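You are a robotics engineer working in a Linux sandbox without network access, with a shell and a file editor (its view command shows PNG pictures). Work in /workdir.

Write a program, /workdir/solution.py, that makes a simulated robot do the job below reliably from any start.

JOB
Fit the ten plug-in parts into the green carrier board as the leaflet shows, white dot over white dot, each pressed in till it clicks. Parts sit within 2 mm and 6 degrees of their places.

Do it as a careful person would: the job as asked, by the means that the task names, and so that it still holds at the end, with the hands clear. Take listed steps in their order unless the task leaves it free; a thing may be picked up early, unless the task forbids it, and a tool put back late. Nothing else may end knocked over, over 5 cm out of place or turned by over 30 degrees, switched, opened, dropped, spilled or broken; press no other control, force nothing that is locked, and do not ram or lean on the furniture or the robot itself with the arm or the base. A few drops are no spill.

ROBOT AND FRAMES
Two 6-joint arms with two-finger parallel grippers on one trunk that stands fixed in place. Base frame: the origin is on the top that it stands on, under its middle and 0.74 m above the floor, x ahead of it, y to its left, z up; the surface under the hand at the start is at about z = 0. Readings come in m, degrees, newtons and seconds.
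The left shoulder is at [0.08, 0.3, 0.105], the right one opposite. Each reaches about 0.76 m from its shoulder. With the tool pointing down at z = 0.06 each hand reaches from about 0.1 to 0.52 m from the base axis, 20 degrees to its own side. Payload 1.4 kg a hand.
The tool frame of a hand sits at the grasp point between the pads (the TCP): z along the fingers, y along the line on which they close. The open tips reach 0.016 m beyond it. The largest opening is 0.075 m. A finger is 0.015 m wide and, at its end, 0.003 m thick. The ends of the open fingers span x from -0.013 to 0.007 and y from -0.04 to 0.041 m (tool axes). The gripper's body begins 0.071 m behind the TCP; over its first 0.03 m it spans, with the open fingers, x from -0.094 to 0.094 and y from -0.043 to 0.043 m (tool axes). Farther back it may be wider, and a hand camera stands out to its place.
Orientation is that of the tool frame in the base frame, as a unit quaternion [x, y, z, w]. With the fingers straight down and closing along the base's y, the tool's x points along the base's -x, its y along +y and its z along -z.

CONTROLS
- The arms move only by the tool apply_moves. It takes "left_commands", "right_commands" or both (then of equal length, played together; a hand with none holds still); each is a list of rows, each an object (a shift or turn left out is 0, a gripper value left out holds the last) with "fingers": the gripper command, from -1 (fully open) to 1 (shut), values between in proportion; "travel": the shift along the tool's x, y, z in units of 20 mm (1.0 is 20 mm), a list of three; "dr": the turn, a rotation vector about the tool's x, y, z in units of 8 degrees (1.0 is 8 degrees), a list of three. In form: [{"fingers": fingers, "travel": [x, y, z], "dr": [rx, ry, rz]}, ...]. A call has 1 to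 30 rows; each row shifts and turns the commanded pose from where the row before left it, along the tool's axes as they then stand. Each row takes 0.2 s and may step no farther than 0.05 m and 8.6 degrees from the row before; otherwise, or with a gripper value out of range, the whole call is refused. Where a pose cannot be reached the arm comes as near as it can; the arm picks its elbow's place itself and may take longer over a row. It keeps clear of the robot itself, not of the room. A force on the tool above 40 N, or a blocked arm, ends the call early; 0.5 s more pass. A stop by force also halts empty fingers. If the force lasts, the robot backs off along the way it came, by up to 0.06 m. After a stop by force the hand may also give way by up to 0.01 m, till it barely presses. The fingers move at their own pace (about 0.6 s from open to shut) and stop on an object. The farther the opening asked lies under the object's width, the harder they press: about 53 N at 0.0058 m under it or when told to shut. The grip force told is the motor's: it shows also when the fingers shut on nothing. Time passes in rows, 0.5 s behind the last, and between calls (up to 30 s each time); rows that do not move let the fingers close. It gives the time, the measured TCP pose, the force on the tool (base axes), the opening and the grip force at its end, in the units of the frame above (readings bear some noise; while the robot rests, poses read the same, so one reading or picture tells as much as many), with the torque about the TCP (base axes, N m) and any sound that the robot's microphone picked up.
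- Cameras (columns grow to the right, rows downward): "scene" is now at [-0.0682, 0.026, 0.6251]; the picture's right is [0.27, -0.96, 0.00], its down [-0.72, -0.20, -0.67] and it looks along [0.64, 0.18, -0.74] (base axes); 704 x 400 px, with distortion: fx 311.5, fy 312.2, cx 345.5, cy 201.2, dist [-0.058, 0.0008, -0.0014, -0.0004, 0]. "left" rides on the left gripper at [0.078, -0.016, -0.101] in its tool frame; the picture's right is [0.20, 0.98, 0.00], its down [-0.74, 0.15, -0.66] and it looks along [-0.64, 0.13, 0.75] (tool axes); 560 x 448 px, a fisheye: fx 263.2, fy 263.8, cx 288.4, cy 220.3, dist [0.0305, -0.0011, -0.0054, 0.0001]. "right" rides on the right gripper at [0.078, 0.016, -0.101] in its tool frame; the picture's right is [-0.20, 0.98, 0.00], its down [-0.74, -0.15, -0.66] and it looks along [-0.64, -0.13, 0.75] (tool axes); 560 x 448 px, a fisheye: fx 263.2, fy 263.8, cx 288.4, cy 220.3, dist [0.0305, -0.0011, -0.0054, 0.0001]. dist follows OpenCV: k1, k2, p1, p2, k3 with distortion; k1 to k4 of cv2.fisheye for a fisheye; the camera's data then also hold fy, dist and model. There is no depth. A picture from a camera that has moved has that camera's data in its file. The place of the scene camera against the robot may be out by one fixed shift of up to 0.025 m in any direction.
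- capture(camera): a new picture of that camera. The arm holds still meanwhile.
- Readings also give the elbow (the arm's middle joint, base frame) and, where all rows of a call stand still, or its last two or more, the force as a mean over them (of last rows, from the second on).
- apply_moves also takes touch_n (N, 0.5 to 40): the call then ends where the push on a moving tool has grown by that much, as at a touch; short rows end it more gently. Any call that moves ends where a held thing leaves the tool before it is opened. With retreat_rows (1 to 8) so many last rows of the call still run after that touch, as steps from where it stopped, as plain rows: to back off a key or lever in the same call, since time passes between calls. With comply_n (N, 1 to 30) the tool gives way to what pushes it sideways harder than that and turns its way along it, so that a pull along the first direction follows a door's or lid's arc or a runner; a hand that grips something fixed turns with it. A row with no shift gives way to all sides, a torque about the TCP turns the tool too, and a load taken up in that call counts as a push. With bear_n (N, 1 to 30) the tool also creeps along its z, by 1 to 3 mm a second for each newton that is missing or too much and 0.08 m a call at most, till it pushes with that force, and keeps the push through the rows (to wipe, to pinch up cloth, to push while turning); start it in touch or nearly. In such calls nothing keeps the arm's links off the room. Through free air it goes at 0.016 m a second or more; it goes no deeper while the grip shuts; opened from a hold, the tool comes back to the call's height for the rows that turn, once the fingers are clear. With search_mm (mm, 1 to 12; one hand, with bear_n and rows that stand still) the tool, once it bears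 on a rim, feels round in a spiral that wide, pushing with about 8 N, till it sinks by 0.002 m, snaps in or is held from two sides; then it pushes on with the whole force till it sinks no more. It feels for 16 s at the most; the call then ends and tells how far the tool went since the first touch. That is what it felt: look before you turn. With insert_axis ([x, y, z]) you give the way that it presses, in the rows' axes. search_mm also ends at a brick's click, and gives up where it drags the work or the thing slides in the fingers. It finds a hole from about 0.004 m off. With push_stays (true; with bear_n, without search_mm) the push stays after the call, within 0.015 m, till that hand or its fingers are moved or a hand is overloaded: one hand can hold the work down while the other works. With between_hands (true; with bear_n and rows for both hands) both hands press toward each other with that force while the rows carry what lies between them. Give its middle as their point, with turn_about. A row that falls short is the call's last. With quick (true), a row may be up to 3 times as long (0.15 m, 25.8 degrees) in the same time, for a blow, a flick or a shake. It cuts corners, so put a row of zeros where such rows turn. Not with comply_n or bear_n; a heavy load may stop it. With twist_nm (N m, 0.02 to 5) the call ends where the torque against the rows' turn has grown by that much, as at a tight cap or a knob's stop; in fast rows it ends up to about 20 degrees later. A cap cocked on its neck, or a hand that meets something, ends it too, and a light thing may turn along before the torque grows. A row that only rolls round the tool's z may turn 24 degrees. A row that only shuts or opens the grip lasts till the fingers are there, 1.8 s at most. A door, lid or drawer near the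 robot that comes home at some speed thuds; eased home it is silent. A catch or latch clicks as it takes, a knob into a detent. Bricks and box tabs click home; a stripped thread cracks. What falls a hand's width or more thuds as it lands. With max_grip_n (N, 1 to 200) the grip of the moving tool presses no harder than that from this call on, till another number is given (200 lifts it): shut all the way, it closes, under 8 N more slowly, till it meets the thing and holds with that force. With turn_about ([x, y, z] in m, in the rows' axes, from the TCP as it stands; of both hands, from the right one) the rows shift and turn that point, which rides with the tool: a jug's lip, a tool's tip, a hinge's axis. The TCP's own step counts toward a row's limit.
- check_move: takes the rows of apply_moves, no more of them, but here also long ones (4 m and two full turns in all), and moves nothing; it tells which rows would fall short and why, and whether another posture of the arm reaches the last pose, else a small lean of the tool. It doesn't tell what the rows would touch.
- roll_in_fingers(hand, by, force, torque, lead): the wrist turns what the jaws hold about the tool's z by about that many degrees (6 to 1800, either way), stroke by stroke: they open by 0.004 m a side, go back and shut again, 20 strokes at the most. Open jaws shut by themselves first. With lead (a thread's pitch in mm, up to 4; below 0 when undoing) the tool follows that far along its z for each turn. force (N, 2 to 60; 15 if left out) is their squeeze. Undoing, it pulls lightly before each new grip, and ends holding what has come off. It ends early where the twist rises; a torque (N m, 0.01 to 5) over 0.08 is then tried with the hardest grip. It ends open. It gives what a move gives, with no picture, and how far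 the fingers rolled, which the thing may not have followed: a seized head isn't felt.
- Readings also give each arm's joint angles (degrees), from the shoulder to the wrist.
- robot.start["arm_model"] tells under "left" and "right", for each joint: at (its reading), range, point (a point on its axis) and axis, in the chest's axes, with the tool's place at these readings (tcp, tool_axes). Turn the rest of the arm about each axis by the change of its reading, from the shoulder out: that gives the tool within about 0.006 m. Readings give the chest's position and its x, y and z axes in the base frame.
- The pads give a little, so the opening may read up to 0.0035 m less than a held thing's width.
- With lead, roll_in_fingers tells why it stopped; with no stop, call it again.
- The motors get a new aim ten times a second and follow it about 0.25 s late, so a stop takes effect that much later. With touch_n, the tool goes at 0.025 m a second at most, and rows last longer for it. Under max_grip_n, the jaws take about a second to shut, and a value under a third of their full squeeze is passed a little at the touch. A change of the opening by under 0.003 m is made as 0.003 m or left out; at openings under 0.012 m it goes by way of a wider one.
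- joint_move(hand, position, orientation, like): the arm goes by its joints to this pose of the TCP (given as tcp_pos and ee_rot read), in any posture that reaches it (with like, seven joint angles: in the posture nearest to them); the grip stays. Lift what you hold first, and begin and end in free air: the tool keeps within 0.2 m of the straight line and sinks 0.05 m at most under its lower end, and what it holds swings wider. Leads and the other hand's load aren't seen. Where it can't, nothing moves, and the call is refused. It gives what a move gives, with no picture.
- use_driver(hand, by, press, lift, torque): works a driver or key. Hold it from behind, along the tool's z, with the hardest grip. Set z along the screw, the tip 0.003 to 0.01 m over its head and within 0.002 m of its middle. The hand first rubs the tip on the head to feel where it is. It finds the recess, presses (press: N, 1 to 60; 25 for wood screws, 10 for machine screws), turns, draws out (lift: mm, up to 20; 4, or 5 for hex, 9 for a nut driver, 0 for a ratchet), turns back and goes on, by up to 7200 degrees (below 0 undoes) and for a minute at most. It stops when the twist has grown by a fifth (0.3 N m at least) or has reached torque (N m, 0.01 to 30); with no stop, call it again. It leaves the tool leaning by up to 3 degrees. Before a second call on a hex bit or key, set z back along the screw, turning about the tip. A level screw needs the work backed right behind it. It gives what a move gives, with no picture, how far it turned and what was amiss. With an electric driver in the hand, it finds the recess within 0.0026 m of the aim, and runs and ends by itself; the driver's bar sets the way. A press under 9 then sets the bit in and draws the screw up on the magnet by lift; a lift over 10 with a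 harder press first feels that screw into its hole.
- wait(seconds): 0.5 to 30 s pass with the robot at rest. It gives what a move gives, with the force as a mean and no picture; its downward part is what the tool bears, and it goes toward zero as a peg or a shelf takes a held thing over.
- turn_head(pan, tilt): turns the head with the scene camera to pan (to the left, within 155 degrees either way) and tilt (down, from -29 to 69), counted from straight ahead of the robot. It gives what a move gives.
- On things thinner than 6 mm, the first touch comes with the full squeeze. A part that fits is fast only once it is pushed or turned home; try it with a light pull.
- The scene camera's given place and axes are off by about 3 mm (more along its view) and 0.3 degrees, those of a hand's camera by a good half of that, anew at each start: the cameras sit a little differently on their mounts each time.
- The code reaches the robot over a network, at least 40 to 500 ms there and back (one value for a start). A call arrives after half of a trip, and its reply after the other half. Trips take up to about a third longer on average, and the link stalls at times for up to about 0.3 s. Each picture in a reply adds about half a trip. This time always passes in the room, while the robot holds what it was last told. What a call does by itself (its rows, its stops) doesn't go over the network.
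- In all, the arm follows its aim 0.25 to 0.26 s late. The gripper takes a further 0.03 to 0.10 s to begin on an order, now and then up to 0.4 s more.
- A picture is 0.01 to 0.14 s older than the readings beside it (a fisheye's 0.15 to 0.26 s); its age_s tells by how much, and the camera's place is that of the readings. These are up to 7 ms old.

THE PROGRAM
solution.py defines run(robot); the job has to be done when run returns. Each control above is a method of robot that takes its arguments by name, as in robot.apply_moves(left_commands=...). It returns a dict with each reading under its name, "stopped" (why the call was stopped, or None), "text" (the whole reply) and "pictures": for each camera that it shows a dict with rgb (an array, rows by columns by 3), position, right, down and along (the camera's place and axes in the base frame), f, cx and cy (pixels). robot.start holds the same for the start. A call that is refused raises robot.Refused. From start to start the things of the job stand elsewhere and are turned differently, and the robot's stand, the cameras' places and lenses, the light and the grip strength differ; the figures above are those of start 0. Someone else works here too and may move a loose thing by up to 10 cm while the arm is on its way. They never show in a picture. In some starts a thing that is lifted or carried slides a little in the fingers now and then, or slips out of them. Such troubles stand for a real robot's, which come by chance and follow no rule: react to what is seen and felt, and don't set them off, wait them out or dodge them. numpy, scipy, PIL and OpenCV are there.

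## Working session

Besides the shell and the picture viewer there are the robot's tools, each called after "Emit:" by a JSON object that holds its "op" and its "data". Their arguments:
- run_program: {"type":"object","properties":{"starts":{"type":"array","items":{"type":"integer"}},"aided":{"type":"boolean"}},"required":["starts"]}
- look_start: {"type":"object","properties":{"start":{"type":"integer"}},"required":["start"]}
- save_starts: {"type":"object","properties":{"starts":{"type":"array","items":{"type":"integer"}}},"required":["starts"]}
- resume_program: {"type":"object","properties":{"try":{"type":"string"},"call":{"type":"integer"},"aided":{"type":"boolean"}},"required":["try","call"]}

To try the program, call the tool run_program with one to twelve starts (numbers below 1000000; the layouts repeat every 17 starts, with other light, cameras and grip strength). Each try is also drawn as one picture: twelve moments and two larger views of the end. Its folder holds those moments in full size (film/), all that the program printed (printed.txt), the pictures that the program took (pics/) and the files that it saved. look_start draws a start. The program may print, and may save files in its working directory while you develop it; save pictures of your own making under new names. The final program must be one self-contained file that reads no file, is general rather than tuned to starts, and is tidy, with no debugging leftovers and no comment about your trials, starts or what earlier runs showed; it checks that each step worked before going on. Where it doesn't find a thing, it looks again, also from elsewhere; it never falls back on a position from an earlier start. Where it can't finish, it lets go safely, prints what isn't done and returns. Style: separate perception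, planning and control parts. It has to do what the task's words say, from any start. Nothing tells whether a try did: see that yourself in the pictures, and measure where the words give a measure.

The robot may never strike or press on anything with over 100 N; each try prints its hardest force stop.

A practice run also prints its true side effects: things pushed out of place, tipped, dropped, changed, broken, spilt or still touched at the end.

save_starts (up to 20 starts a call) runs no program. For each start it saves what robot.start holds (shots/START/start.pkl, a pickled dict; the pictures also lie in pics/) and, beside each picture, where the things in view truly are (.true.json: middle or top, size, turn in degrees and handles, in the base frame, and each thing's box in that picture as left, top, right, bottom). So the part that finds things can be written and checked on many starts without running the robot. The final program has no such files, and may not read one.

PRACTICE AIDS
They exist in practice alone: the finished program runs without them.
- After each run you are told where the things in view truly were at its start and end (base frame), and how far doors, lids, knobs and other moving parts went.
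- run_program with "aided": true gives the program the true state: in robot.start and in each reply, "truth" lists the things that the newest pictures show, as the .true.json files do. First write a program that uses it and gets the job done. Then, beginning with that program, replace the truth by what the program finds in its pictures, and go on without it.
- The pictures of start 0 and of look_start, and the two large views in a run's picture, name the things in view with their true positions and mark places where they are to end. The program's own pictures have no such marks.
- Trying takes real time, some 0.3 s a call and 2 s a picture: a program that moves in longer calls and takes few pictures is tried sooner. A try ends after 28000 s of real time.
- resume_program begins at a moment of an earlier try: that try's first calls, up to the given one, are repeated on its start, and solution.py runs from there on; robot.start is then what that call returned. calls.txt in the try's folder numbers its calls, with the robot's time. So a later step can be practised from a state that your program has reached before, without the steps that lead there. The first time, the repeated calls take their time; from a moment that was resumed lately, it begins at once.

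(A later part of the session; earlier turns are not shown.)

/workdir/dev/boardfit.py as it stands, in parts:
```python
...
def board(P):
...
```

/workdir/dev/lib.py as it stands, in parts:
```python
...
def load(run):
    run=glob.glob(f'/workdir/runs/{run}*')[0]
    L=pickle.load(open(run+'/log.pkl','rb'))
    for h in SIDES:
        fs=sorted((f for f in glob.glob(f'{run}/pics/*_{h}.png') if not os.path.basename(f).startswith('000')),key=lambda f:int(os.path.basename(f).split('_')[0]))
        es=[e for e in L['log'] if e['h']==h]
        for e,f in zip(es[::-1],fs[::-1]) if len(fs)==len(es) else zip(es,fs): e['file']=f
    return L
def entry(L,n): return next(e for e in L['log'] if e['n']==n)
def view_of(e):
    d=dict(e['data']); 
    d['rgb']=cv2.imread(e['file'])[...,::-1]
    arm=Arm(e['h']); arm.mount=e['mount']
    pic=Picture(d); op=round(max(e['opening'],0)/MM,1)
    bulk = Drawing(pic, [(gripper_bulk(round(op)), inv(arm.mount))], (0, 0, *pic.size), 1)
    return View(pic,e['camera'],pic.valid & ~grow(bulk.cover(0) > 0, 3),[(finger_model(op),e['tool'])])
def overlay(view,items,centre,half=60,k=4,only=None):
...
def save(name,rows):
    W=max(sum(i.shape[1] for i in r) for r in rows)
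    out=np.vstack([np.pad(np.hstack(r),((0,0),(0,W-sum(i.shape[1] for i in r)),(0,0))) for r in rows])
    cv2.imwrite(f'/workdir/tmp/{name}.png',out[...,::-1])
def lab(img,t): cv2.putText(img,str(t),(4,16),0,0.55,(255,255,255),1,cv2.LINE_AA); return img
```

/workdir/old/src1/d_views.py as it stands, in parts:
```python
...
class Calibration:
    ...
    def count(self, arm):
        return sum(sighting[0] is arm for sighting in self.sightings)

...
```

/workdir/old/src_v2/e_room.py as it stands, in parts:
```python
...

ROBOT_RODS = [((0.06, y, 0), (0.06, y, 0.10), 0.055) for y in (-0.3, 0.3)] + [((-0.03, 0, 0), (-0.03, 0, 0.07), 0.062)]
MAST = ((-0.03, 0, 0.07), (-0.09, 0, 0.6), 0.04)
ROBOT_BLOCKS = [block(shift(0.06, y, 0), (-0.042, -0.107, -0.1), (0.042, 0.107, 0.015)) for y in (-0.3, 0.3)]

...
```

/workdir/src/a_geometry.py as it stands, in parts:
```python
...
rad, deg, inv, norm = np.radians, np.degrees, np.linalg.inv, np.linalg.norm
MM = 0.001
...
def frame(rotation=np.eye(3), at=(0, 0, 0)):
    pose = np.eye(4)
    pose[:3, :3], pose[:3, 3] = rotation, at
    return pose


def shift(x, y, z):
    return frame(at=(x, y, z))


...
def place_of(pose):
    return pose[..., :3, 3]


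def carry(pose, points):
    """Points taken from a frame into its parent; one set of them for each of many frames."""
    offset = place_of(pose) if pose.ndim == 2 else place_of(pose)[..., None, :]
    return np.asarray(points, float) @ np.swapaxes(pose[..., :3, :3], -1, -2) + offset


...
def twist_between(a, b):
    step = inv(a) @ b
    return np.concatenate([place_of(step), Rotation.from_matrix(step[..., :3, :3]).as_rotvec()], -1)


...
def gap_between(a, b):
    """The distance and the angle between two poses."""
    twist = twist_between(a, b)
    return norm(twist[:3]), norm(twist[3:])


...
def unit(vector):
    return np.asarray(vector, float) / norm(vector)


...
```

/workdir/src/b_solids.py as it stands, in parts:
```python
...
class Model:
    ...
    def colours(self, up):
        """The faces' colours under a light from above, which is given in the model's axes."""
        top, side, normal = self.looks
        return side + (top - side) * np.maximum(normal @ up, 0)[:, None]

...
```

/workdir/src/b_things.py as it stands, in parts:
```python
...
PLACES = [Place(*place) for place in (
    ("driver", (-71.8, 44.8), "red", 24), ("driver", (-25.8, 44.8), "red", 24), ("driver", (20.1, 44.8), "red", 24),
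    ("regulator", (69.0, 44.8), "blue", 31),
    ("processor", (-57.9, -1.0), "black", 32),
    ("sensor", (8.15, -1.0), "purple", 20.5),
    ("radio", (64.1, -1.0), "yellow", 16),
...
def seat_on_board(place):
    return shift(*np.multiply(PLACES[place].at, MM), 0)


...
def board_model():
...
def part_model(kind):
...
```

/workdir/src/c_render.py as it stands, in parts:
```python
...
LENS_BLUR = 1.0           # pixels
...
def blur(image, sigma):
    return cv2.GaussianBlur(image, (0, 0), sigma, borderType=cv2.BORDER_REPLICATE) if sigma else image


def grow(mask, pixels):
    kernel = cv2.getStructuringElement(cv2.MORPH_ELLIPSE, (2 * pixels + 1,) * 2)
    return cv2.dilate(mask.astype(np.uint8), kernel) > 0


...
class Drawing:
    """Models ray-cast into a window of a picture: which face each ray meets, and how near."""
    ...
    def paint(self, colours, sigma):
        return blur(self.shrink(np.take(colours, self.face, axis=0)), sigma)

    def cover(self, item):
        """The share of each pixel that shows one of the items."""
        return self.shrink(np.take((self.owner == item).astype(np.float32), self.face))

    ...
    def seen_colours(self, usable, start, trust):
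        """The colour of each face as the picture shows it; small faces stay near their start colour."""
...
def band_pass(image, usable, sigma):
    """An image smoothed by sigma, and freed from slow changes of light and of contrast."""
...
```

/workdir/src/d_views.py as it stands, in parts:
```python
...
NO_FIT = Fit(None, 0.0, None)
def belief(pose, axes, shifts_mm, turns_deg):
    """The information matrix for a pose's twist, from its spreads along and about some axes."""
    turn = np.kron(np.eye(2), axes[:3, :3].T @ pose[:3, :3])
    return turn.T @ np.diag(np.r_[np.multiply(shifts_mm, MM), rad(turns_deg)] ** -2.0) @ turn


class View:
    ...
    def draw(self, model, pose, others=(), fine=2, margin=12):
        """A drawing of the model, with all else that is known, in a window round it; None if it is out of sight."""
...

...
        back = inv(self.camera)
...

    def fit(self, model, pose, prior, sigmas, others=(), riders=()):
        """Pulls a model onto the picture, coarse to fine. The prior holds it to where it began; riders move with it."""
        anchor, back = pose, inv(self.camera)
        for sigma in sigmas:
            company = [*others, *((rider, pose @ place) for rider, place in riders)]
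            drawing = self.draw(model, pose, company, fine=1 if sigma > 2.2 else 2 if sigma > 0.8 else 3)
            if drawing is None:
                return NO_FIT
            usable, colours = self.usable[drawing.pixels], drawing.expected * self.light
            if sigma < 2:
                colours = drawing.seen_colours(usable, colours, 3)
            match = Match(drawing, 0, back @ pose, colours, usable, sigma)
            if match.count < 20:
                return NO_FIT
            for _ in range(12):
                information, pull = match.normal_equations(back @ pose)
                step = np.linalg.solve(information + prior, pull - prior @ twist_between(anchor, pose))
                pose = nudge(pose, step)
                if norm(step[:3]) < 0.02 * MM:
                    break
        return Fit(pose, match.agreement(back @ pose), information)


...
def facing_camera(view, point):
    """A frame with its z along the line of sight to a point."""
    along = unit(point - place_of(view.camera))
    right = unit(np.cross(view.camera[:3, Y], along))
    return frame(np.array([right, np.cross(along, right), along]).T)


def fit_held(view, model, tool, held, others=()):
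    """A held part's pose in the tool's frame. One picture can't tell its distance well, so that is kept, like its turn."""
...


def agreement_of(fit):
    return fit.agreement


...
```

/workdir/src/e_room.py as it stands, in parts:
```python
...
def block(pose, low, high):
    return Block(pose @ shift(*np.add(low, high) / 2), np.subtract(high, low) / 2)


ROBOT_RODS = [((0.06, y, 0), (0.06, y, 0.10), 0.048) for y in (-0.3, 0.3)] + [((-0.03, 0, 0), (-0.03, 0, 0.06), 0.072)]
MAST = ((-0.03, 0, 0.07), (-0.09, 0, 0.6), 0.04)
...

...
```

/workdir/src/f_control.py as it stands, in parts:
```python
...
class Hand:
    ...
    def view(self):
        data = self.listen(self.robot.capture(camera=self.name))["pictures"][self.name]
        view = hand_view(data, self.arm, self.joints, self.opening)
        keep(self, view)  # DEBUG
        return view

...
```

```bash
cd /workdir && cat > dev/sub.py <<'EOF'
def sub(f,a,b):
    f='/workdir/src/'+f; s=open(f).read(); assert s.count(a)==1,(f,s.count(a),a); open(f,'w').write(s.replace(a,b))
def between(f,a,b,new):
    f='/workdir/src/'+f; s=open(f).read(); i=s.index(a); j=s.index(b,i) if b else len(s); open(f,'w').write(s[:i]+new+s[j:])
EOF
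cd dev && python - <<'EOF'
from sub import *
sub('e_room.py',"""(0.06, y, 0.10), 0.055)""","""(0.06, y, 0.10), 0.048)""")
sub('e_room.py',"""ROBOT_BLOCKS = [block(shift(0.06, y, 0), (-0.042, -0.107, -0.1), (0.042, 0.107, 0.015)) for y in (-0.3, 0.3)]""",
"""ROBOT_BLOCKS = [block(shift(0.06, y + step, 0), (-0.037, -0.034, -0.1), (0.037, 0.034, 0.009))
                for y in (-0.3, 0.3) for step in (-0.07, 0.07)]""")
sub('d_views.py','''    def fit(self, model, pose, prior''','''    def misfit(self, model, pose, others, window):
        """How much of a window a drawing leaves unexplained, whatever the faces' colours."""
        back = inv(self.camera)
        drawing = Drawing(self.picture, [(m, back @ p) for m, p in [(model, pose), *others, *self.props]], window)
        usable = self.usable[drawing.pixels]
        drawn = drawing.paint(drawing.seen_colours(usable, drawing.expected * self.light, 3), LENS_BLUR)
        error = np.sqrt(self.picture.rgb[drawing.pixels] / self.light) - np.sqrt(drawn / self.light)
        return np.log1p((error ** 2).sum(-1) / 0.12 ** 2)[usable].sum()

    def fit(self, model, pose, prior''')
between('d_views.py','def fit_held','def agreement_of','''def fit_held(view, model, tool, held, others=()):
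    """A held part's pose in the tool's frame. One picture can't tell its distance well, so that is kept, like its turn."""
    pose = tool @ held
    sight = facing_camera(view, place_of(pose))
    prior = belief(pose, sight, (2, 2, 0.05), [np.inf] * 3) + belief(pose, tool, [np.inf, 0.5, np.inf], [0.05] * 3)
    window = view.picture.window(carry(inv(view.camera) @ pose, model.outline), 16)
    way = unit(np.cross(sight[:3, Z], tool[:3, Y]))
    fits = [view.fit(model, shift(*way * slid * MM) @ pose, prior, (1.9, 1.2, 0.7), others) for slid in (0, -2.5, 2.5, -5, 5)]
    fits = [fit for fit in fits if fit.agreement > 0.3]
    best = min(fits, default=NO_FIT, key=lambda fit: view.misfit(model, fit.pose, others, window)
               * (1 + 10 * gap_between(pose, fit.pose)[0]))
    fit_held.all = [(round(float(twist_between(pose, f.pose)[:3] @ pose[:3, :3].T @ way * 1000), 1), round(f.agreement, 2), round(view.misfit(model, f.pose, others, window))) for f in fits]  # DEBUG
    return NO_FIT if best.pose is None else best._replace(pose=inv(tool) @ best.pose)


''')
EOF
cat > h1.py <<'EOF'
from lib import *
L=load(sys.argv[1]); lo,hi=int(sys.argv[2]),int(sys.argv[3]); held=None; rows=[[],[]]
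for e in L['log']:
    if 'file' not in e or not lo<=e['n']<=hi: continue
    if e['tag'] not in('held','socket','lost'): held=None; continue
    v=view_of(e); m=part_model(e['kind']); board=e.get('board',e['wboard'])
    if held is None:
        held=inv(e['tool'])@e['pose']
        if e['n']==480:
            o=place_of(e['camera']); p=place_of(e['pose']); held=inv(e['tool'])@shift(*(p-o)*0.0056/(p-o)[2])@e['pose']
    others=[(board_model(),board)]+[(part_model(PLACES[p].kind),board@seat_on_board(p)) for p in e['seated']]
    t=time.time(); f=fit_held(v,m,e['tool'],held,others)
    print(e['n'],e['kind'],round(e['score'],2),'->',round(f.agreement,2),f.pose is not None and (place_of(f.pose)*1000).round(1),fit_held.all,round(time.time()-t,1))
    if f.pose is not None: held=f.pose
EOF
python h1.py 021 60 660
```

```text
68 driver 0.86 -> 0.87 [ 2.6  0.1 29.4] [(-0.5, 0.86, 5291), (-0.7, 0.86, 5283), (-0.5, 0.86, 5296), (-1.1, 0.79, 5446), (-0.4, 0.87, 5280)] 0.5
70 driver 0.89 -> 0.9 [ 2.7  0.1 29.5] [(-0.1, 0.9, 4225), (-0.3, 0.89, 4221), (-0.1, 0.89, 4231), (-5.7, 0.44, 6924), (-0.1, 0.89, 4241)] 0.2
88 driver 0.62 -> 0.64 [ 1.1  1.3 31.9] [(-0.6, 0.63, 5944), (-0.9, 0.64, 5911), (-0.5, 0.6, 5957), (-1.3, 0.61, 5947), (-0.3, 0.6, 6023)] 0.2
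92 driver 0.67 -> 0.7 [ 1.1  1.1 31.9] [(-0.0, 0.7, 4253), (-0.6, 0.7, 4329), (0.4, 0.72, 4310), (-3.0, 0.51, 5183), (4.4, 0.37, 5573)] 0.2
98 driver 0.74 -> 0.77 [ 0.6  0.9 31.6] [(0.2, 0.74, 4275), (-0.7, 0.66, 4385), (0.6, 0.77, 4220), (-1.5, 0.54, 4800), (4.6, 0.58, 4993)] 0.2
102 driver 0.75 -> 0.76 [ 0.8  0.5 31.8] [(-0.2, 0.76, 4332), (-0.8, 0.7, 4346), (-0.1, 0.78, 4351), (-1.7, 0.61, 4706), (3.7, 0.44, 5783)] 0.2
108 driver 0.73 -> 0.74 [ 0.9  0.2 31.9] [(-0.2, 0.74, 4583), (-0.8, 0.73, 4688), (0.2, 0.75, 4608), (-1.5, 0.61, 4952), (4.0, 0.52, 5222)] 0.2
111 driver 0.79 -> 0.82 [ 0.8 -0.1 31.9] [(0.1, 0.82, 4360), (-0.4, 0.78, 4504), (0.4, 0.82, 4389), (-4.7, 0.39, 6198), (4.5, 0.61, 5090)] 0.2
123 driver 0.89 -> 0.91 [ 0.1 -0.1 28.6] [(-0.6, 0.91, 5036), (-0.8, 0.91, 5029), (-0.6, 0.91, 5047), (-5.8, 0.43, 7645), (-0.5, 0.9, 5060)] 0.2
127 driver 0.86 -> 0.89 [ 0.1 -0.  28.6] [(-0.1, 0.87, 3795), (-0.6, 0.84, 4025), (0.1, 0.89, 3754), (-2.7, 0.52, 5222), (4.4, 0.41, 5619)] 0.2
131 driver 0.84 -> 0.85 [ 0.1 -0.1 28.6] [(-0.0, 0.85, 4190), (-0.7, 0.79, 4465), (0.1, 0.85, 4200), (-2.3, 0.47, 5196), (4.2, 0.58, 5177)] 0.2
135 driver 0.84 -> 0.87 [ 0.1 -0.  28.6] [(-0.1, 0.86, 3697), (-0.4, 0.84, 3801), (-0.0, 0.87, 3677), (-4.5, 0.55, 5804), (4.1, 0.38, 5627)] 0.2
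146 driver 0.84 -> 0.86 [ 0.1 -0.1 28.6] [(-0.0, 0.86, 4266), (-0.6, 0.8, 4490), (0.1, 0.86, 4274), (-2.1, 0.5, 5248), (4.2, 0.58, 5226)] 0.2
149 driver 0.81 -> 0.83 [ 0.1 -0.1 28.6] [(0.0, 0.83, 4444), (-0.5, 0.81, 4528), (0.3, 0.82, 4480), (-3.8, 0.38, 6147), (4.5, 0.66, 5093)] 0.2
161 driver 0.82 -> 0.83 [ 0.7 -0.  28. ] [(-0.5, 0.83, 4894), (-0.6, 0.83, 4878), (-0.5, 0.83, 4907), (-5.2, 0.37, 7289), (-0.3, 0.76, 5001)] 0.2
166 driver 0.87 -> 0.88 [ 0.7 -0.2 28. ] [(-0.0, 0.88, 3911), (-0.6, 0.84, 4093), (0.1, 0.89, 3914), (-3.9, 0.53, 5602), (4.0, 0.44, 5774)] 0.2
175 driver 0.84 -> 0.85 [ 0.7 -0.3 28. ] [(0.0, 0.85, 4115), (-0.8, 0.78, 4378), (0.2, 0.85, 4119), (-2.3, 0.52, 5046), (4.5, 0.57, 5134)] 0.2
178 driver 0.8 -> 0.82 [ 0.4 -0.2 27.9] [(0.3, 0.82, 4320), (-0.2, 0.8, 4416), (0.7, 0.81, 4340), (-4.9, 0.42, 6191), (4.8, 0.63, 4942)] 0.2
270 processor 0.63 -> 0.52 [ 0.1 -0.1 19.9] [(-0.0, 0.52, 13600), (-1.0, 0.6, 13565), (0.6, 0.44, 13845), (-3.5, 0.45, 14171)] 0.3
274 processor 0.71 -> 0.56 [-0.9 -0.1 19.3] [(0.3, 0.63, 9599), (-1.5, 0.68, 9941), (1.1, 0.56, 9502), (-4.9, 0.42, 11679)] 0.4
284 processor 0.63 -> 0.52 [-1.  -0.  19.3] [(0.1, 0.52, 10954), (-2.2, 0.66, 11231), (0.4, 0.49, 11029), (-3.9, 0.51, 12098)] 0.4
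287 processor 0.61 -> 0.57 [-0.9 -0.  19.4] [(-0.1, 0.57, 10289), (-2.4, 0.6, 10934), (-0.0, 0.56, 10307), (-3.8, 0.52, 11473)] 0.4
310 sensor 0.9 -> 0.92 [ 0.4  0.1 27.6] [(-0.5, 0.91, 2739), (-0.6, 0.92, 2731), (-0.5, 0.91, 2737), (-0.8, 0.87, 2784), (4.2, 0.34, 4361)] 0.2
315 sensor 0.94 -> 0.95 [ 0.4  0.  27.6] [(-0.1, 0.95, 2913), (-0.2, 0.95, 2919), (-0.0, 0.95, 2905), (-1.2, 0.67, 3513), (4.6, 0.41, 4193)] 0.2
327 sensor 0.89 -> 0.92 [ 0.5 -0.1 27.7] [(-0.2, 0.92, 3380), (-0.3, 0.91, 3396), (-0.1, 0.92, 3380), (-3.8, 0.34, 4478), (5.1, 0.54, 4487)] 0.2
330 sensor 0.88 -> 0.92 [ 0.4 -0.1 27.7] [(-0.1, 0.92, 3325), (-0.2, 0.9, 3345), (0.1, 0.92, 3321), (-3.8, 0.33, 4425), (4.5, 0.53, 4314)] 0.2
346 radio 0.63 -> 0.68 [ 0.5  0.3 21.5] [(-0.4, 0.68, 6632), (-0.9, 0.62, 6716), (-0.3, 0.68, 6646), (-1.2, 0.56, 6799)] 0.2
351 radio 0.66 -> 0.72 [ 0.7  0.3 21.6] [(-0.2, 0.72, 6980), (-0.7, 0.7, 7053), (0.2, 0.69, 7097), (-4.3, 0.31, 8394)] 0.3
356 radio 0.67 -> 0.69 [ 0.6  0.2 21.5] [(0.1, 0.69, 6852), (-0.7, 0.63, 7148), (0.8, 0.6, 6981)] 0.2
359 radio 0.67 -> 0.7 [ 0.6  0.2 21.5] [(-0.0, 0.7, 6892), (-0.8, 0.63, 7170), (0.6, 0.63, 6945)] 0.2
372 buzzer 0.9 -> 0.86 [ 0.1 -0.2 26.8] [(0.1, 0.87, 2784), (0.1, 0.86, 2784), (0.1, 0.87, 2787), (-7.7, 0.73, 5075), (0.1, 0.87, 2788)] 0.1
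377 buzzer 0.86 -> 0.82 [ 0.2 -0.2 26.9] [(-0.1, 0.82, 3340), (-0.1, 0.82, 3336), (-0.0, 0.82, 3341), (-0.1, 0.82, 3332)] 0.2
385 buzzer 0.82 -> 0.82 [ 0.2 -0.4 26.8] [(-0.2, 0.77, 3535), (-0.3, 0.77, 3545), (0.0, 0.82, 3514), (-6.5, 0.45, 5256), (0.3, 0.82, 3519)] 0.2
388 buzzer 0.81 -> 0.83 [ 0.1 -0.5 26.8] [(-0.1, 0.79, 3534), (-0.2, 0.78, 3550), (0.0, 0.83, 3511), (-6.3, 0.46, 4972), (0.1, 0.83, 3507)] 0.2
401 relay 0.92 -> 0.92 [11.8  0.1 21.9] [(-0.0, 0.92, 3442), (-0.0, 0.92, 3447), (0.0, 0.92, 3443), (-0.0, 0.92, 3451), (0.0, 0.92, 3444)] 0.1
404 relay 0.9 -> 0.9 [11.8  0.1 21.9] [(-0.0, 0.9, 3342), (-0.0, 0.9, 3350), (-0.0, 0.9, 3348), (-0.3, 0.38, 3602), (-0.0, 0.9, 3340)] 0.2
418 relay 0.89 -> 0.89 [-1.1 -0.3 27.7] [(0.0, 0.89, 2819), (-0.0, 0.89, 2820), (0.0, 0.89, 2821), (-0.0, 0.89, 2824), (0.0, 0.89, 2822)] 0.2
422 relay 0.87 -> 0.89 [-1.  -0.6 27.8] [(-0.0, 0.88, 5283), (-0.1, 0.89, 5280), (0.9, 0.69, 5444), (-5.0, 0.57, 6624), (1.0, 0.69, 5447)] 0.2
427 relay 0.87 -> 0.88 [-1.1 -0.5 27.7] [(0.1, 0.87, 5406), (0.1, 0.88, 5391), (0.1, 0.87, 5427), (-4.6, 0.33, 8223), (0.3, 0.86, 5538)] 0.2
430 relay 0.89 -> 0.88 [-1.1 -0.4 27.7] [(0.1, 0.88, 5152), (0.0, 0.88, 5140), (0.1, 0.89, 5180), (-5.2, 0.31, 7974), (0.2, 0.86, 5224)] 0.2
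445 fuse 0.69 -> 0.69 [12.9  0.9 22. ] [(0.0, 0.69, 2060), (-0.0, 0.69, 2058), (0.0, 0.69, 2059), (0.0, 0.67, 2060), (0.0, 0.69, 2058)] 0.2
447 fuse 0.65 -> 0.66 [12.9  0.9 22. ] [(0.0, 0.65, 2222), (0.0, 0.66, 2221), (0.0, 0.65, 2222), (-3.3, 0.43, 3139), (0.0, 0.65, 2225)] 0.2
461 fuse 0.87 -> 0.87 [ 9.1  0.1 22.9] [(0.0, 0.87, 2419), (0.0, 0.87, 2418), (0.0, 0.87, 2420), (-6.7, 0.71, 4039), (0.0, 0.87, 2419)] 0.1
464 fuse 0.84 -> 0.84 [ 9.  -0.  22.9] [(0.1, 0.84, 4414), (0.0, 0.84, 4424), (0.1, 0.84, 4412), (-6.7, 0.7, 7457), (0.1, 0.84, 4396)] 0.2
480 fuse 0.62 -> 0.66 [ 3.9  0.1 23. ] [(-0.2, 0.66, 2784), (-3.0, 0.37, 3467), (-0.2, 0.66, 2783), (-3.0, 0.37, 3469)] 0.1
485 fuse 0.62 -> 0.68 [ 3.6 -0.1 22.9] [(0.3, 0.68, 2492), (-2.2, 0.62, 2752), (0.8, 0.69, 2499), (-3.0, 0.51, 2855)] 0.2
491 fuse 0.69 -> 0.65 [ 3.1 -0.1 22.6] [(0.6, 0.65, 3051), (-1.8, 0.44, 3178), (0.6, 0.67, 3055), (-4.5, 0.45, 3450), (4.4, 0.48, 3576)] 0.2
493 fuse 0.71 -> 0.64 [ 3.  -0.  22.6] [(0.1, 0.64, 3023), (-2.2, 0.47, 3099), (0.2, 0.66, 3037), (-4.6, 0.44, 3379), (3.9, 0.49, 3565)] 0.2
497 fuse 0.49 -> 0.66 [ 3.4 -0.  22.8] [(-0.4, 0.66, 2515), (-3.0, 0.51, 2799), (-0.4, 0.65, 2520), (-3.3, 0.53, 2831)] 0.2
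508 fuse 0.6 -> 0.65 [ 3.1 -0.  22.6] [(0.4, 0.65, 3180), (-2.0, 0.46, 3299), (0.4, 0.67, 3184), (-4.4, 0.42, 3585), (4.2, 0.5, 3622)] 0.2
510 fuse 0.59 -> 0.66 [ 3.   0.  22.5] [(0.1, 0.66, 3143), (-2.2, 0.51, 3204), (0.2, 0.67, 3162), (-4.6, 0.43, 3542), (3.9, 0.51, 3577)] 0.2
514 fuse 0.64 -> 0.67 [ 3.3  0.  22.7] [(-0.3, 0.67, 2532), (-1.1, 0.51, 2583), (-0.2, 0.65, 2551), (-3.7, 0.55, 2887)] 0.2
520 fuse 0.74 -> 0.72 [ 3.2 -0.1 22.7] [(0.0, 0.72, 2957), (-2.2, 0.64, 3159), (0.2, 0.73, 2965), (-4.4, 0.63, 3470), (3.4, 0.38, 3369)] 0.2
522 fuse 0.67 -> 0.7 [ 3.1 -0.2 22.7] [(0.1, 0.7, 3310), (-1.7, 0.66, 3437), (0.4, 0.72, 3362), (-6.5, 0.44, 4379), (4.1, 0.52, 3479)] 0.2
526 fuse 0.74 -> 0.65 [ 3.4 -0.1 22.8] [(-0.3, 0.65, 2617), (-2.8, 0.69, 2885), (-0.2, 0.65, 2638), (-6.0, 0.77, 3230), (5.9, 0.38, 3971)] 0.2
535 fuse 0.68 -> 0.65 [ 3.4 -0.1 22.9] [(-0.1, 0.65, 2620), (-1.0, 0.55, 2718), (0.5, 0.62, 2702), (-3.7, 0.69, 3031)] 0.2
537 fuse 0.64 -> 0.66 [ 3.4 -0.1 22.9] [(-0.0, 0.66, 2697), (-1.1, 0.55, 2838), (0.5, 0.64, 2765), (-3.8, 0.67, 3180)] 0.2
541 fuse 0.72 -> 0.64 [ 3.4 -0.2 22.8] [(0.1, 0.64, 2599), (-2.6, 0.68, 2836), (0.2, 0.62, 2617), (-5.6, 0.79, 3180)] 0.2
545 fuse 0.67 -> 0.71 [ 3.2 -0.1 22.7] [(0.2, 0.71, 3178), (-1.4, 0.67, 3276), (0.7, 0.72, 3256), (-6.8, 0.46, 4333), (4.2, 0.49, 3463)] 0.2
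547 fuse 0.64 -> 0.72 [ 3.1 -0.1 22.6] [(0.2, 0.72, 3234), (-1.5, 0.69, 3317), (0.5, 0.72, 3301), (-6.4, 0.46, 4348), (4.0, 0.53, 3430)] 0.2
551 fuse 0.62 -> 0.69 [ 3.2 -0.1 22.7] [(-0.2, 0.69, 2553), (-1.9, 0.6, 2744), (-0.1, 0.7, 2569), (-4.3, 0.64, 2963), (6.3, 0.43, 3733)] 0.2
555 fuse 0.67 -> 0.63 [ 3.5 -0.1 22.9] [(-0.3, 0.63, 2627), (-1.0, 0.59, 2707), (-0.1, 0.65, 2649), (-4.9, 0.65, 3322)] 0.2
557 fuse 0.69 -> 0.63 [ 3.5 -0.1 22.9] [(-0.0, 0.63, 2643), (-1.2, 0.64, 2832), (0.3, 0.65, 2663), (-4.6, 0.67, 3347)] 0.2
561 fuse 0.63 -> 0.72 [ 3.4  0.1 22.8] [(0.1, 0.72, 2662), (-2.7, 0.61, 3011), (0.8, 0.65, 2742), (-3.0, 0.62, 3012), (4.0, 0.3, 3656)] 0.2
571 fuse 0.64 -> 0.63 [ 3.  -0.  22.6] [(0.5, 0.63, 3121), (-2.0, 0.47, 3203), (0.5, 0.64, 3128), (-4.5, 0.44, 3554), (4.3, 0.48, 3559)] 0.2
573 fuse 0.61 -> 0.66 [ 2.9 -0.  22.6] [(0.1, 0.66, 3065), (-2.3, 0.49, 3117), (0.2, 0.65, 3076), (-4.5, 0.43, 3432), (3.9, 0.5, 3451)] 0.2
577 fuse 0.55 -> 0.66 [ 3.3  0.1 22.8] [(-0.4, 0.66, 2506), (-0.9, 0.57, 2526), (-0.3, 0.65, 2516), (-4.2, 0.56, 3051)] 0.2
581 fuse 0.59 -> 0.72 [ 3.3  0.  22.8] [(-0.1, 0.72, 2981), (-2.5, 0.52, 3342), (0.1, 0.73, 2998), (-4.8, 0.44, 3829), (4.0, 0.49, 3672)] 0.2
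583 fuse 0.6 -> 0.71 [ 3.3  0.1 22.8] [(0.1, 0.71, 3040), (-2.2, 0.51, 3324), (0.2, 0.72, 3061), (-4.7, 0.43, 3781), (4.2, 0.49, 3663)] 0.2
587 fuse 0.66 -> 0.69 [ 3.4  0.1 22.8] [(-0.1, 0.69, 2675), (-2.4, 0.51, 2996), (0.0, 0.69, 2687), (-3.4, 0.52, 3165)] 0.2
592 fuse 0.64 -> 0.71 [ 3.4  0.1 22.9] [(-0.1, 0.71, 2850), (-2.7, 0.65, 3200), (0.1, 0.72, 2860), (-5.0, 0.64, 3569), (3.0, 0.32, 3341)] 0.2
594 fuse 0.61 -> 0.71 [ 3.3  0.1 22.8] [(0.1, 0.71, 2872), (-2.3, 0.63, 3188), (0.3, 0.74, 2875), (-4.5, 0.65, 3495), (3.4, 0.32, 3277)] 0.2
598 fuse 0.65 -> 0.74 [ 3.2 -0.1 22.8] [(0.1, 0.74, 2599), (-2.0, 0.62, 2938), (0.3, 0.7, 2641), (-4.4, 0.68, 3095), (6.0, 0.42, 3923)] 0.2
608 fuse 0.59 -> 0.72 [ 3.2 -0.1 22.7] [(0.1, 0.72, 3157), (-1.5, 0.67, 3240), (0.5, 0.72, 3233), (-6.8, 0.46, 4266), (4.1, 0.5, 3455)] 0.2
610 fuse 0.59 -> 0.72 [ 3.  -0.1 22.6] [(0.2, 0.72, 3174), (-1.5, 0.68, 3248), (0.5, 0.72, 3242), (-6.4, 0.44, 4267), (4.0, 0.52, 3367)] 0.2
614 fuse 0.6 -> 0.66 [ 3.4  0.  22.9] [(-0.4, 0.66, 2428), (-3.1, 0.52, 2680), (-0.3, 0.66, 2446), (-3.3, 0.55, 2690)] 0.2
623 fuse 0.72 -> 0.65 [ 3.5 -0.2 22.9] [(-0.1, 0.65, 2728), (-1.4, 0.67, 2962), (0.1, 0.66, 2742), (-4.5, 0.69, 3383)] 0.2
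625 fuse 0.74 -> 0.66 [ 3.5 -0.1 22.9] [(0.0, 0.66, 2599), (-2.3, 0.72, 3003), (0.3, 0.66, 2610), (-4.4, 0.69, 3284)] 0.2
629 fuse 0.81 -> 0.64 [ 3.3 -0.2 22.8] [(0.2, 0.64, 2589), (-2.7, 0.72, 2764), (0.3, 0.63, 2604), (-5.9, 0.78, 3291)] 0.2
634 fuse 0.69 -> 0.64 [ 3.4 -0.2 22.9] [(-0.2, 0.64, 2604), (-0.9, 0.62, 2760), (0.1, 0.64, 2628), (-5.0, 0.59, 3453)] 0.2
636 fuse 0.71 -> 0.66 [ 3.4 -0.2 22.9] [(0.0, 0.66, 2819), (-1.0, 0.65, 3048), (0.3, 0.65, 2828), (-4.9, 0.6, 3709)] 0.2
640 fuse 0.79 -> 0.67 [ 3.4 -0.2 22.9] [(0.1, 0.67, 2649), (-2.6, 0.7, 2865), (0.2, 0.65, 2667), (-5.5, 0.74, 3357), (6.2, 0.34, 4027)] 0.2
644 fuse 0.66 -> 0.66 [ 3.5 -0.3 22.9] [(-0.1, 0.66, 2716), (-2.9, 0.57, 3292), (0.2, 0.66, 2731), (-5.9, 0.7, 3663), (3.7, 0.32, 3607)] 0.2
646 fuse 0.66 -> 0.67 [ 3.6 -0.3 23. ] [(-0.1, 0.67, 2809), (-3.0, 0.58, 3381), (0.2, 0.68, 2810), (-5.7, 0.69, 3784), (3.8, 0.3, 3681)] 0.2
650 fuse 0.77 -> 0.69 [ 3.3 -0.2 22.8] [(0.3, 0.69, 2608), (-2.4, 0.71, 2881), (0.5, 0.67, 2633), (-5.1, 0.75, 3259)] 0.2
654 fuse 0.71 -> 0.65 [ 3.4 -0.2 22.9] [(-0.1, 0.65, 2706), (-1.3, 0.65, 2929), (0.1, 0.65, 2729), (-4.5, 0.67, 3408)] 0.2
656 fuse 0.74 -> 0.66 [ 3.5 -0.2 22.9] [(-0.1, 0.66, 2816), (-2.0, 0.69, 3176), (0.3, 0.65, 2825), (-4.5, 0.69, 3485)] 0.2
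```

```bash
cd /workdir/dev && cat > h2.py <<'EOF'
from lib import *
L=load(sys.argv[1]); rows=[[],[]]; half=int(os.environ.get('H',70))
for n in map(int,sys.argv[2:]):
    e=entry(L,n); v=view_of(e); m=part_model(e['kind']); board=e.get('board',e['wboard'])
    others=[(board_model(),board)]+[(part_model(PLACES[p].kind),board@seat_on_board(p)) for p in e['seated']]
    if e['tag']=='look': f=v.fit(m,e['pose'],belief(e['pose'],np.eye(4),[10,10,3],[.1,.1,10]),(3,2,1.2,.7,.7,.7),others); pose=f.pose; print(n,f.agreement,place_of(pose)*1000)
    else:
        held=inv(e['tool'])@e['pose']
        for i in range(3): f=fit_held(v,m,e['tool'],held,others); held=f.pose; print(n,round(f.agreement,2),place_of(held)*1000)
        pose=e['tool']@held
    a,b=overlay(v,[(m,pose)]+v.props+others[:1],carry(pose,m.middle),half,max(1,round(250/half)),only=2)
    rows[0].append(lab(a,n)); rows[1].append(b)
save('ov',rows)
EOF
python h2.py 021 264 270 274 284 346
```

```text
264 0.8024306893348694 [162.353 -14.123  -0.815]
270 0.52 [ 0.097 -0.125 19.92 ]
270 0.52 [ 0.102 -0.128 19.957]
270 0.52 [ 0.098 -0.125 19.99 ]
274 0.55 [-0.836 -0.084 19.308]
274 0.57 [-0.772 -0.083 19.376]
274 0.57 [-0.774 -0.079 19.401]
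284 0.52 [-0.948 -0.009 19.243]
284 0.52 [-0.986 -0.022 19.247]
284 0.52 [-0.997 -0.017 19.267]
346 0.68 [ 0.53   0.274 21.476]
346 0.68 [ 0.549  0.275 21.505]
346 0.68 [ 0.547  0.272 21.519]
```

View /workdir/tmp/ov.png

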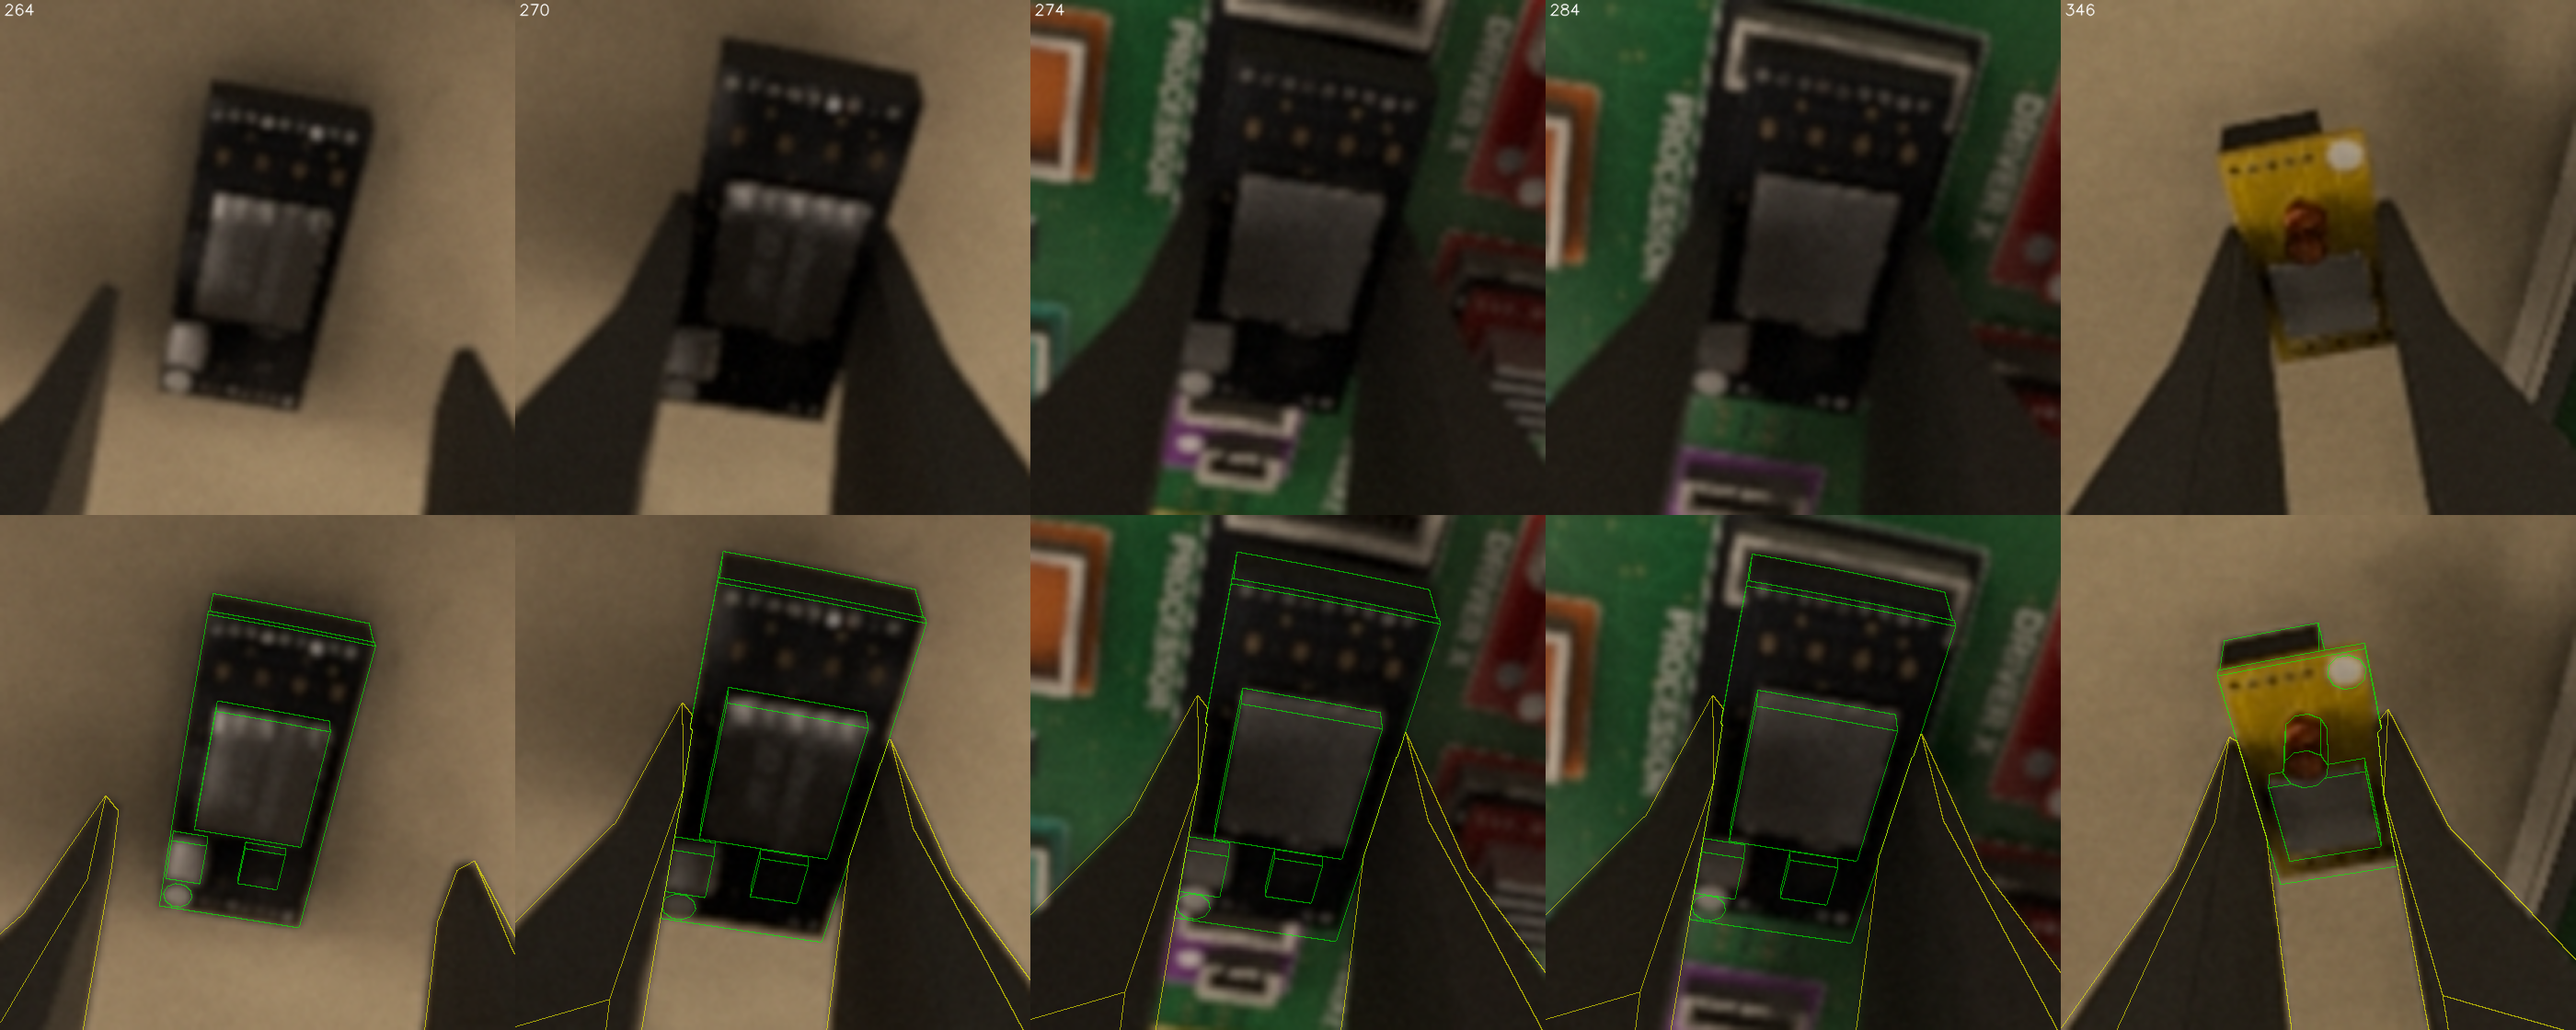

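```bash
cd /workdir/dev && cat > h3.py <<'EOF'
from lib import *
class Imprint:
    REACH=8
    def __init__(self, view, model, pose):
        drawing = view.draw(model, pose, margin=self.REACH+1)
        self.pixels, self.mask = drawing.pixels, ~grow(drawing.cover(0) < 0.5, int(os.environ.get('E',2))) & view.usable[drawing.pixels]
        self.pattern = self._pattern(view)
    def _pattern(self, view):
        return band_pass(view.picture.rgb[self.pixels], self.mask, 0.8) * self.mask[..., None]
    def offset(self, view):
        r=self.REACH
        score = cv2.matchTemplate(self._pattern(view), self.pattern[r:-r, r:-r], cv2.TM_CCOEFF_NORMED)
        score = cv2.resize(score, None, fx=5, fy=5, interpolation=cv2.INTER_CUBIC)
        _, best, _, at = cv2.minMaxLoc(score)
        return round(best,2), ((np.array(at)-2)/5-r).round(1).tolist()
def bp(image, usable, sigma):
    w=usable.astype(np.float32)
    sm=lambda v,s: blur(v*w[...,None],s).reshape(v.shape)/(blur(w,s)[...,None]+1e-4)
    image=np.log(image+0.03); d=sm(image,sigma)-sm(image,float(os.environ.get('W',2.5)))
    return d/np.sqrt(sm((d**2).sum(-1,keepdims=True),3)+float(os.environ.get('F',0.08))**2)
if os.environ.get('BP'): band_pass=bp
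L=load(sys.argv[1]); lo,hi=int(sys.argv[2]),int(sys.argv[3]); ref=None
for e in L['log']:
    if 'file' not in e or not lo<=e['n']<=hi: continue
    if e['tag'] not in('held','socket','lost'): ref=None; continue
    v=view_of(e)
    if ref is None: ref=Imprint(v,part_model(e['kind']),e['pose']); print('\n',e['n'],e['kind'],end=' ')
    else: print(*ref.offset(v),end=' | ')
EOF
python h3.py 021 60 560; echo; BP=1 python h3.py 021 60 560
```

```text
 68 driver 0.94 [-0.2, 0.2] | 
 88 driver 0.93 [0.0, 0.0] | 0.91 [0.2, 0.0] | 0.93 [0.2, 0.0] | 0.9 [0.2, 0.0] | 0.83 [0.4, 0.2] | 
 123 driver 0.96 [-0.2, 0.0] | 0.95 [-0.2, 0.0] | 0.95 [-0.2, 0.0] | 0.95 [-0.2, 0.0] | 0.92 [-0.2, 0.0] | 
 161 driver 0.93 [0.0, 0.2] | 0.92 [0.0, 0.2] | 0.86 [0.0, 0.4] | 
 270 processor 0.87 [0.0, -0.2] | 0.87 [0.0, -0.2] | 0.87 [0.0, -0.2] | 
 310 sensor 0.95 [0.0, 0.0] | 0.93 [0.0, 0.0] | 0.91 [0.0, 0.2] | 
 346 radio 0.87 [0.0, -0.2] | 0.84 [0.0, 0.0] | 0.82 [0.0, 0.2] | 
 372 buzzer 0.83 [0.0, 0.0] | 0.73 [0.0, -0.2] | 0.71 [0.0, -0.2] | 
 401 relay 0.95 [0.0, -0.2] | 
 418 relay 0.99 [0.0, 0.0] | 0.93 [0.0, -0.2] | 0.91 [0.0, -0.2] | 
 445 fuse 0.98 [0.0, 0.0] | 
 461 fuse 0.93 [0.0, 0.0] | 
 480 fuse 0.99 [0.0, 0.0] | 0.98 [0.0, 0.0] | 0.98 [0.0, 0.2] | 0.99 [0.0, 0.2] | 0.98 [0.0, 0.2] | 0.98 [0.0, 0.2] | 0.98 [0.0, 0.2] | 0.97 [0.0, 0.2] | 0.93 [0.0, 0.0] | 0.98 [0.0, 0.2] | 0.98 [0.0, 0.2] | 0.98 [0.0, 0.2] | 0.98 [0.0, 0.2] | 0.94 [0.0, 0.2] | 0.91 [0.0, 0.0] | 0.98 [0.0, 0.2] | 0.98 [0.0, 0.2] | 0.98 [0.0, 0.2] | 

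 68 driver 0.92 [-0.4, 0.2] | 
 88 driver 0.91 [0.0, 0.2] | 0.86 [0.2, 0.0] | 0.9 [0.2, 0.0] | 0.84 [0.2, 0.2] | 0.68 [0.4, 0.6] | 
 123 driver 0.95 [-0.2, 0.0] | 0.93 [-0.2, 0.0] | 0.94 [-0.2, 0.0] | 0.93 [-0.2, 0.0] | 0.86 [-0.2, 0.2] | 
 161 driver 0.88 [0.2, 0.2] | 0.86 [0.0, 0.4] | 0.81 [0.0, 1.2] | 
 270 processor 0.75 [-0.2, 0.0] | 0.74 [-0.2, 0.0] | 0.74 [-0.2, -0.2] | 
 310 sensor 0.91 [-0.2, 0.0] | 0.86 [-0.2, 0.2] | 0.82 [-0.2, 0.2] | 
 346 radio 0.74 [0.0, -0.2] | 0.69 [0.0, -0.2] | 0.67 [0.2, 0.2] | 
 372 buzzer 0.6 [0.0, 0.0] | 0.48 [0.0, 0.2] | 0.42 [0.4, 0.2] | 
 401 relay 0.71 [0.2, -0.2] | 
 418 relay 0.9 [0.0, 0.0] | 0.73 [0.0, 0.0] | 0.68 [0.2, 0.2] | 
 445 fuse 0.82 [0.0, -0.2] | 
 461 fuse 0.23 [0.0, -3.4] | 
 480 fuse 0.91 [0.0, 0.2] | 0.88 [0.0, 0.2] | 0.88 [0.0, 0.2] | 0.91 [0.0, 0.2] | 0.87 [0.0, 0.2] | 0.86 [0.0, 0.4] | 0.9 [-0.2, 0.2] | 0.84 [-0.2, 0.4] | 0.73 [-0.2, 0.4] | 0.86 [-0.2, 0.4] | 0.85 [-0.2, 0.4] | 0.85 [-0.2, 0.4] | 0.88 [-0.2, 0.4] | 0.74 [-0.2, 0.4] | 0.7 [-0.2, 0.4] | 0.87 [-0.2, 0.2] | 0.85 [-0.2, 0.4] | 0.84 [-0.2, 0.4] | 
```

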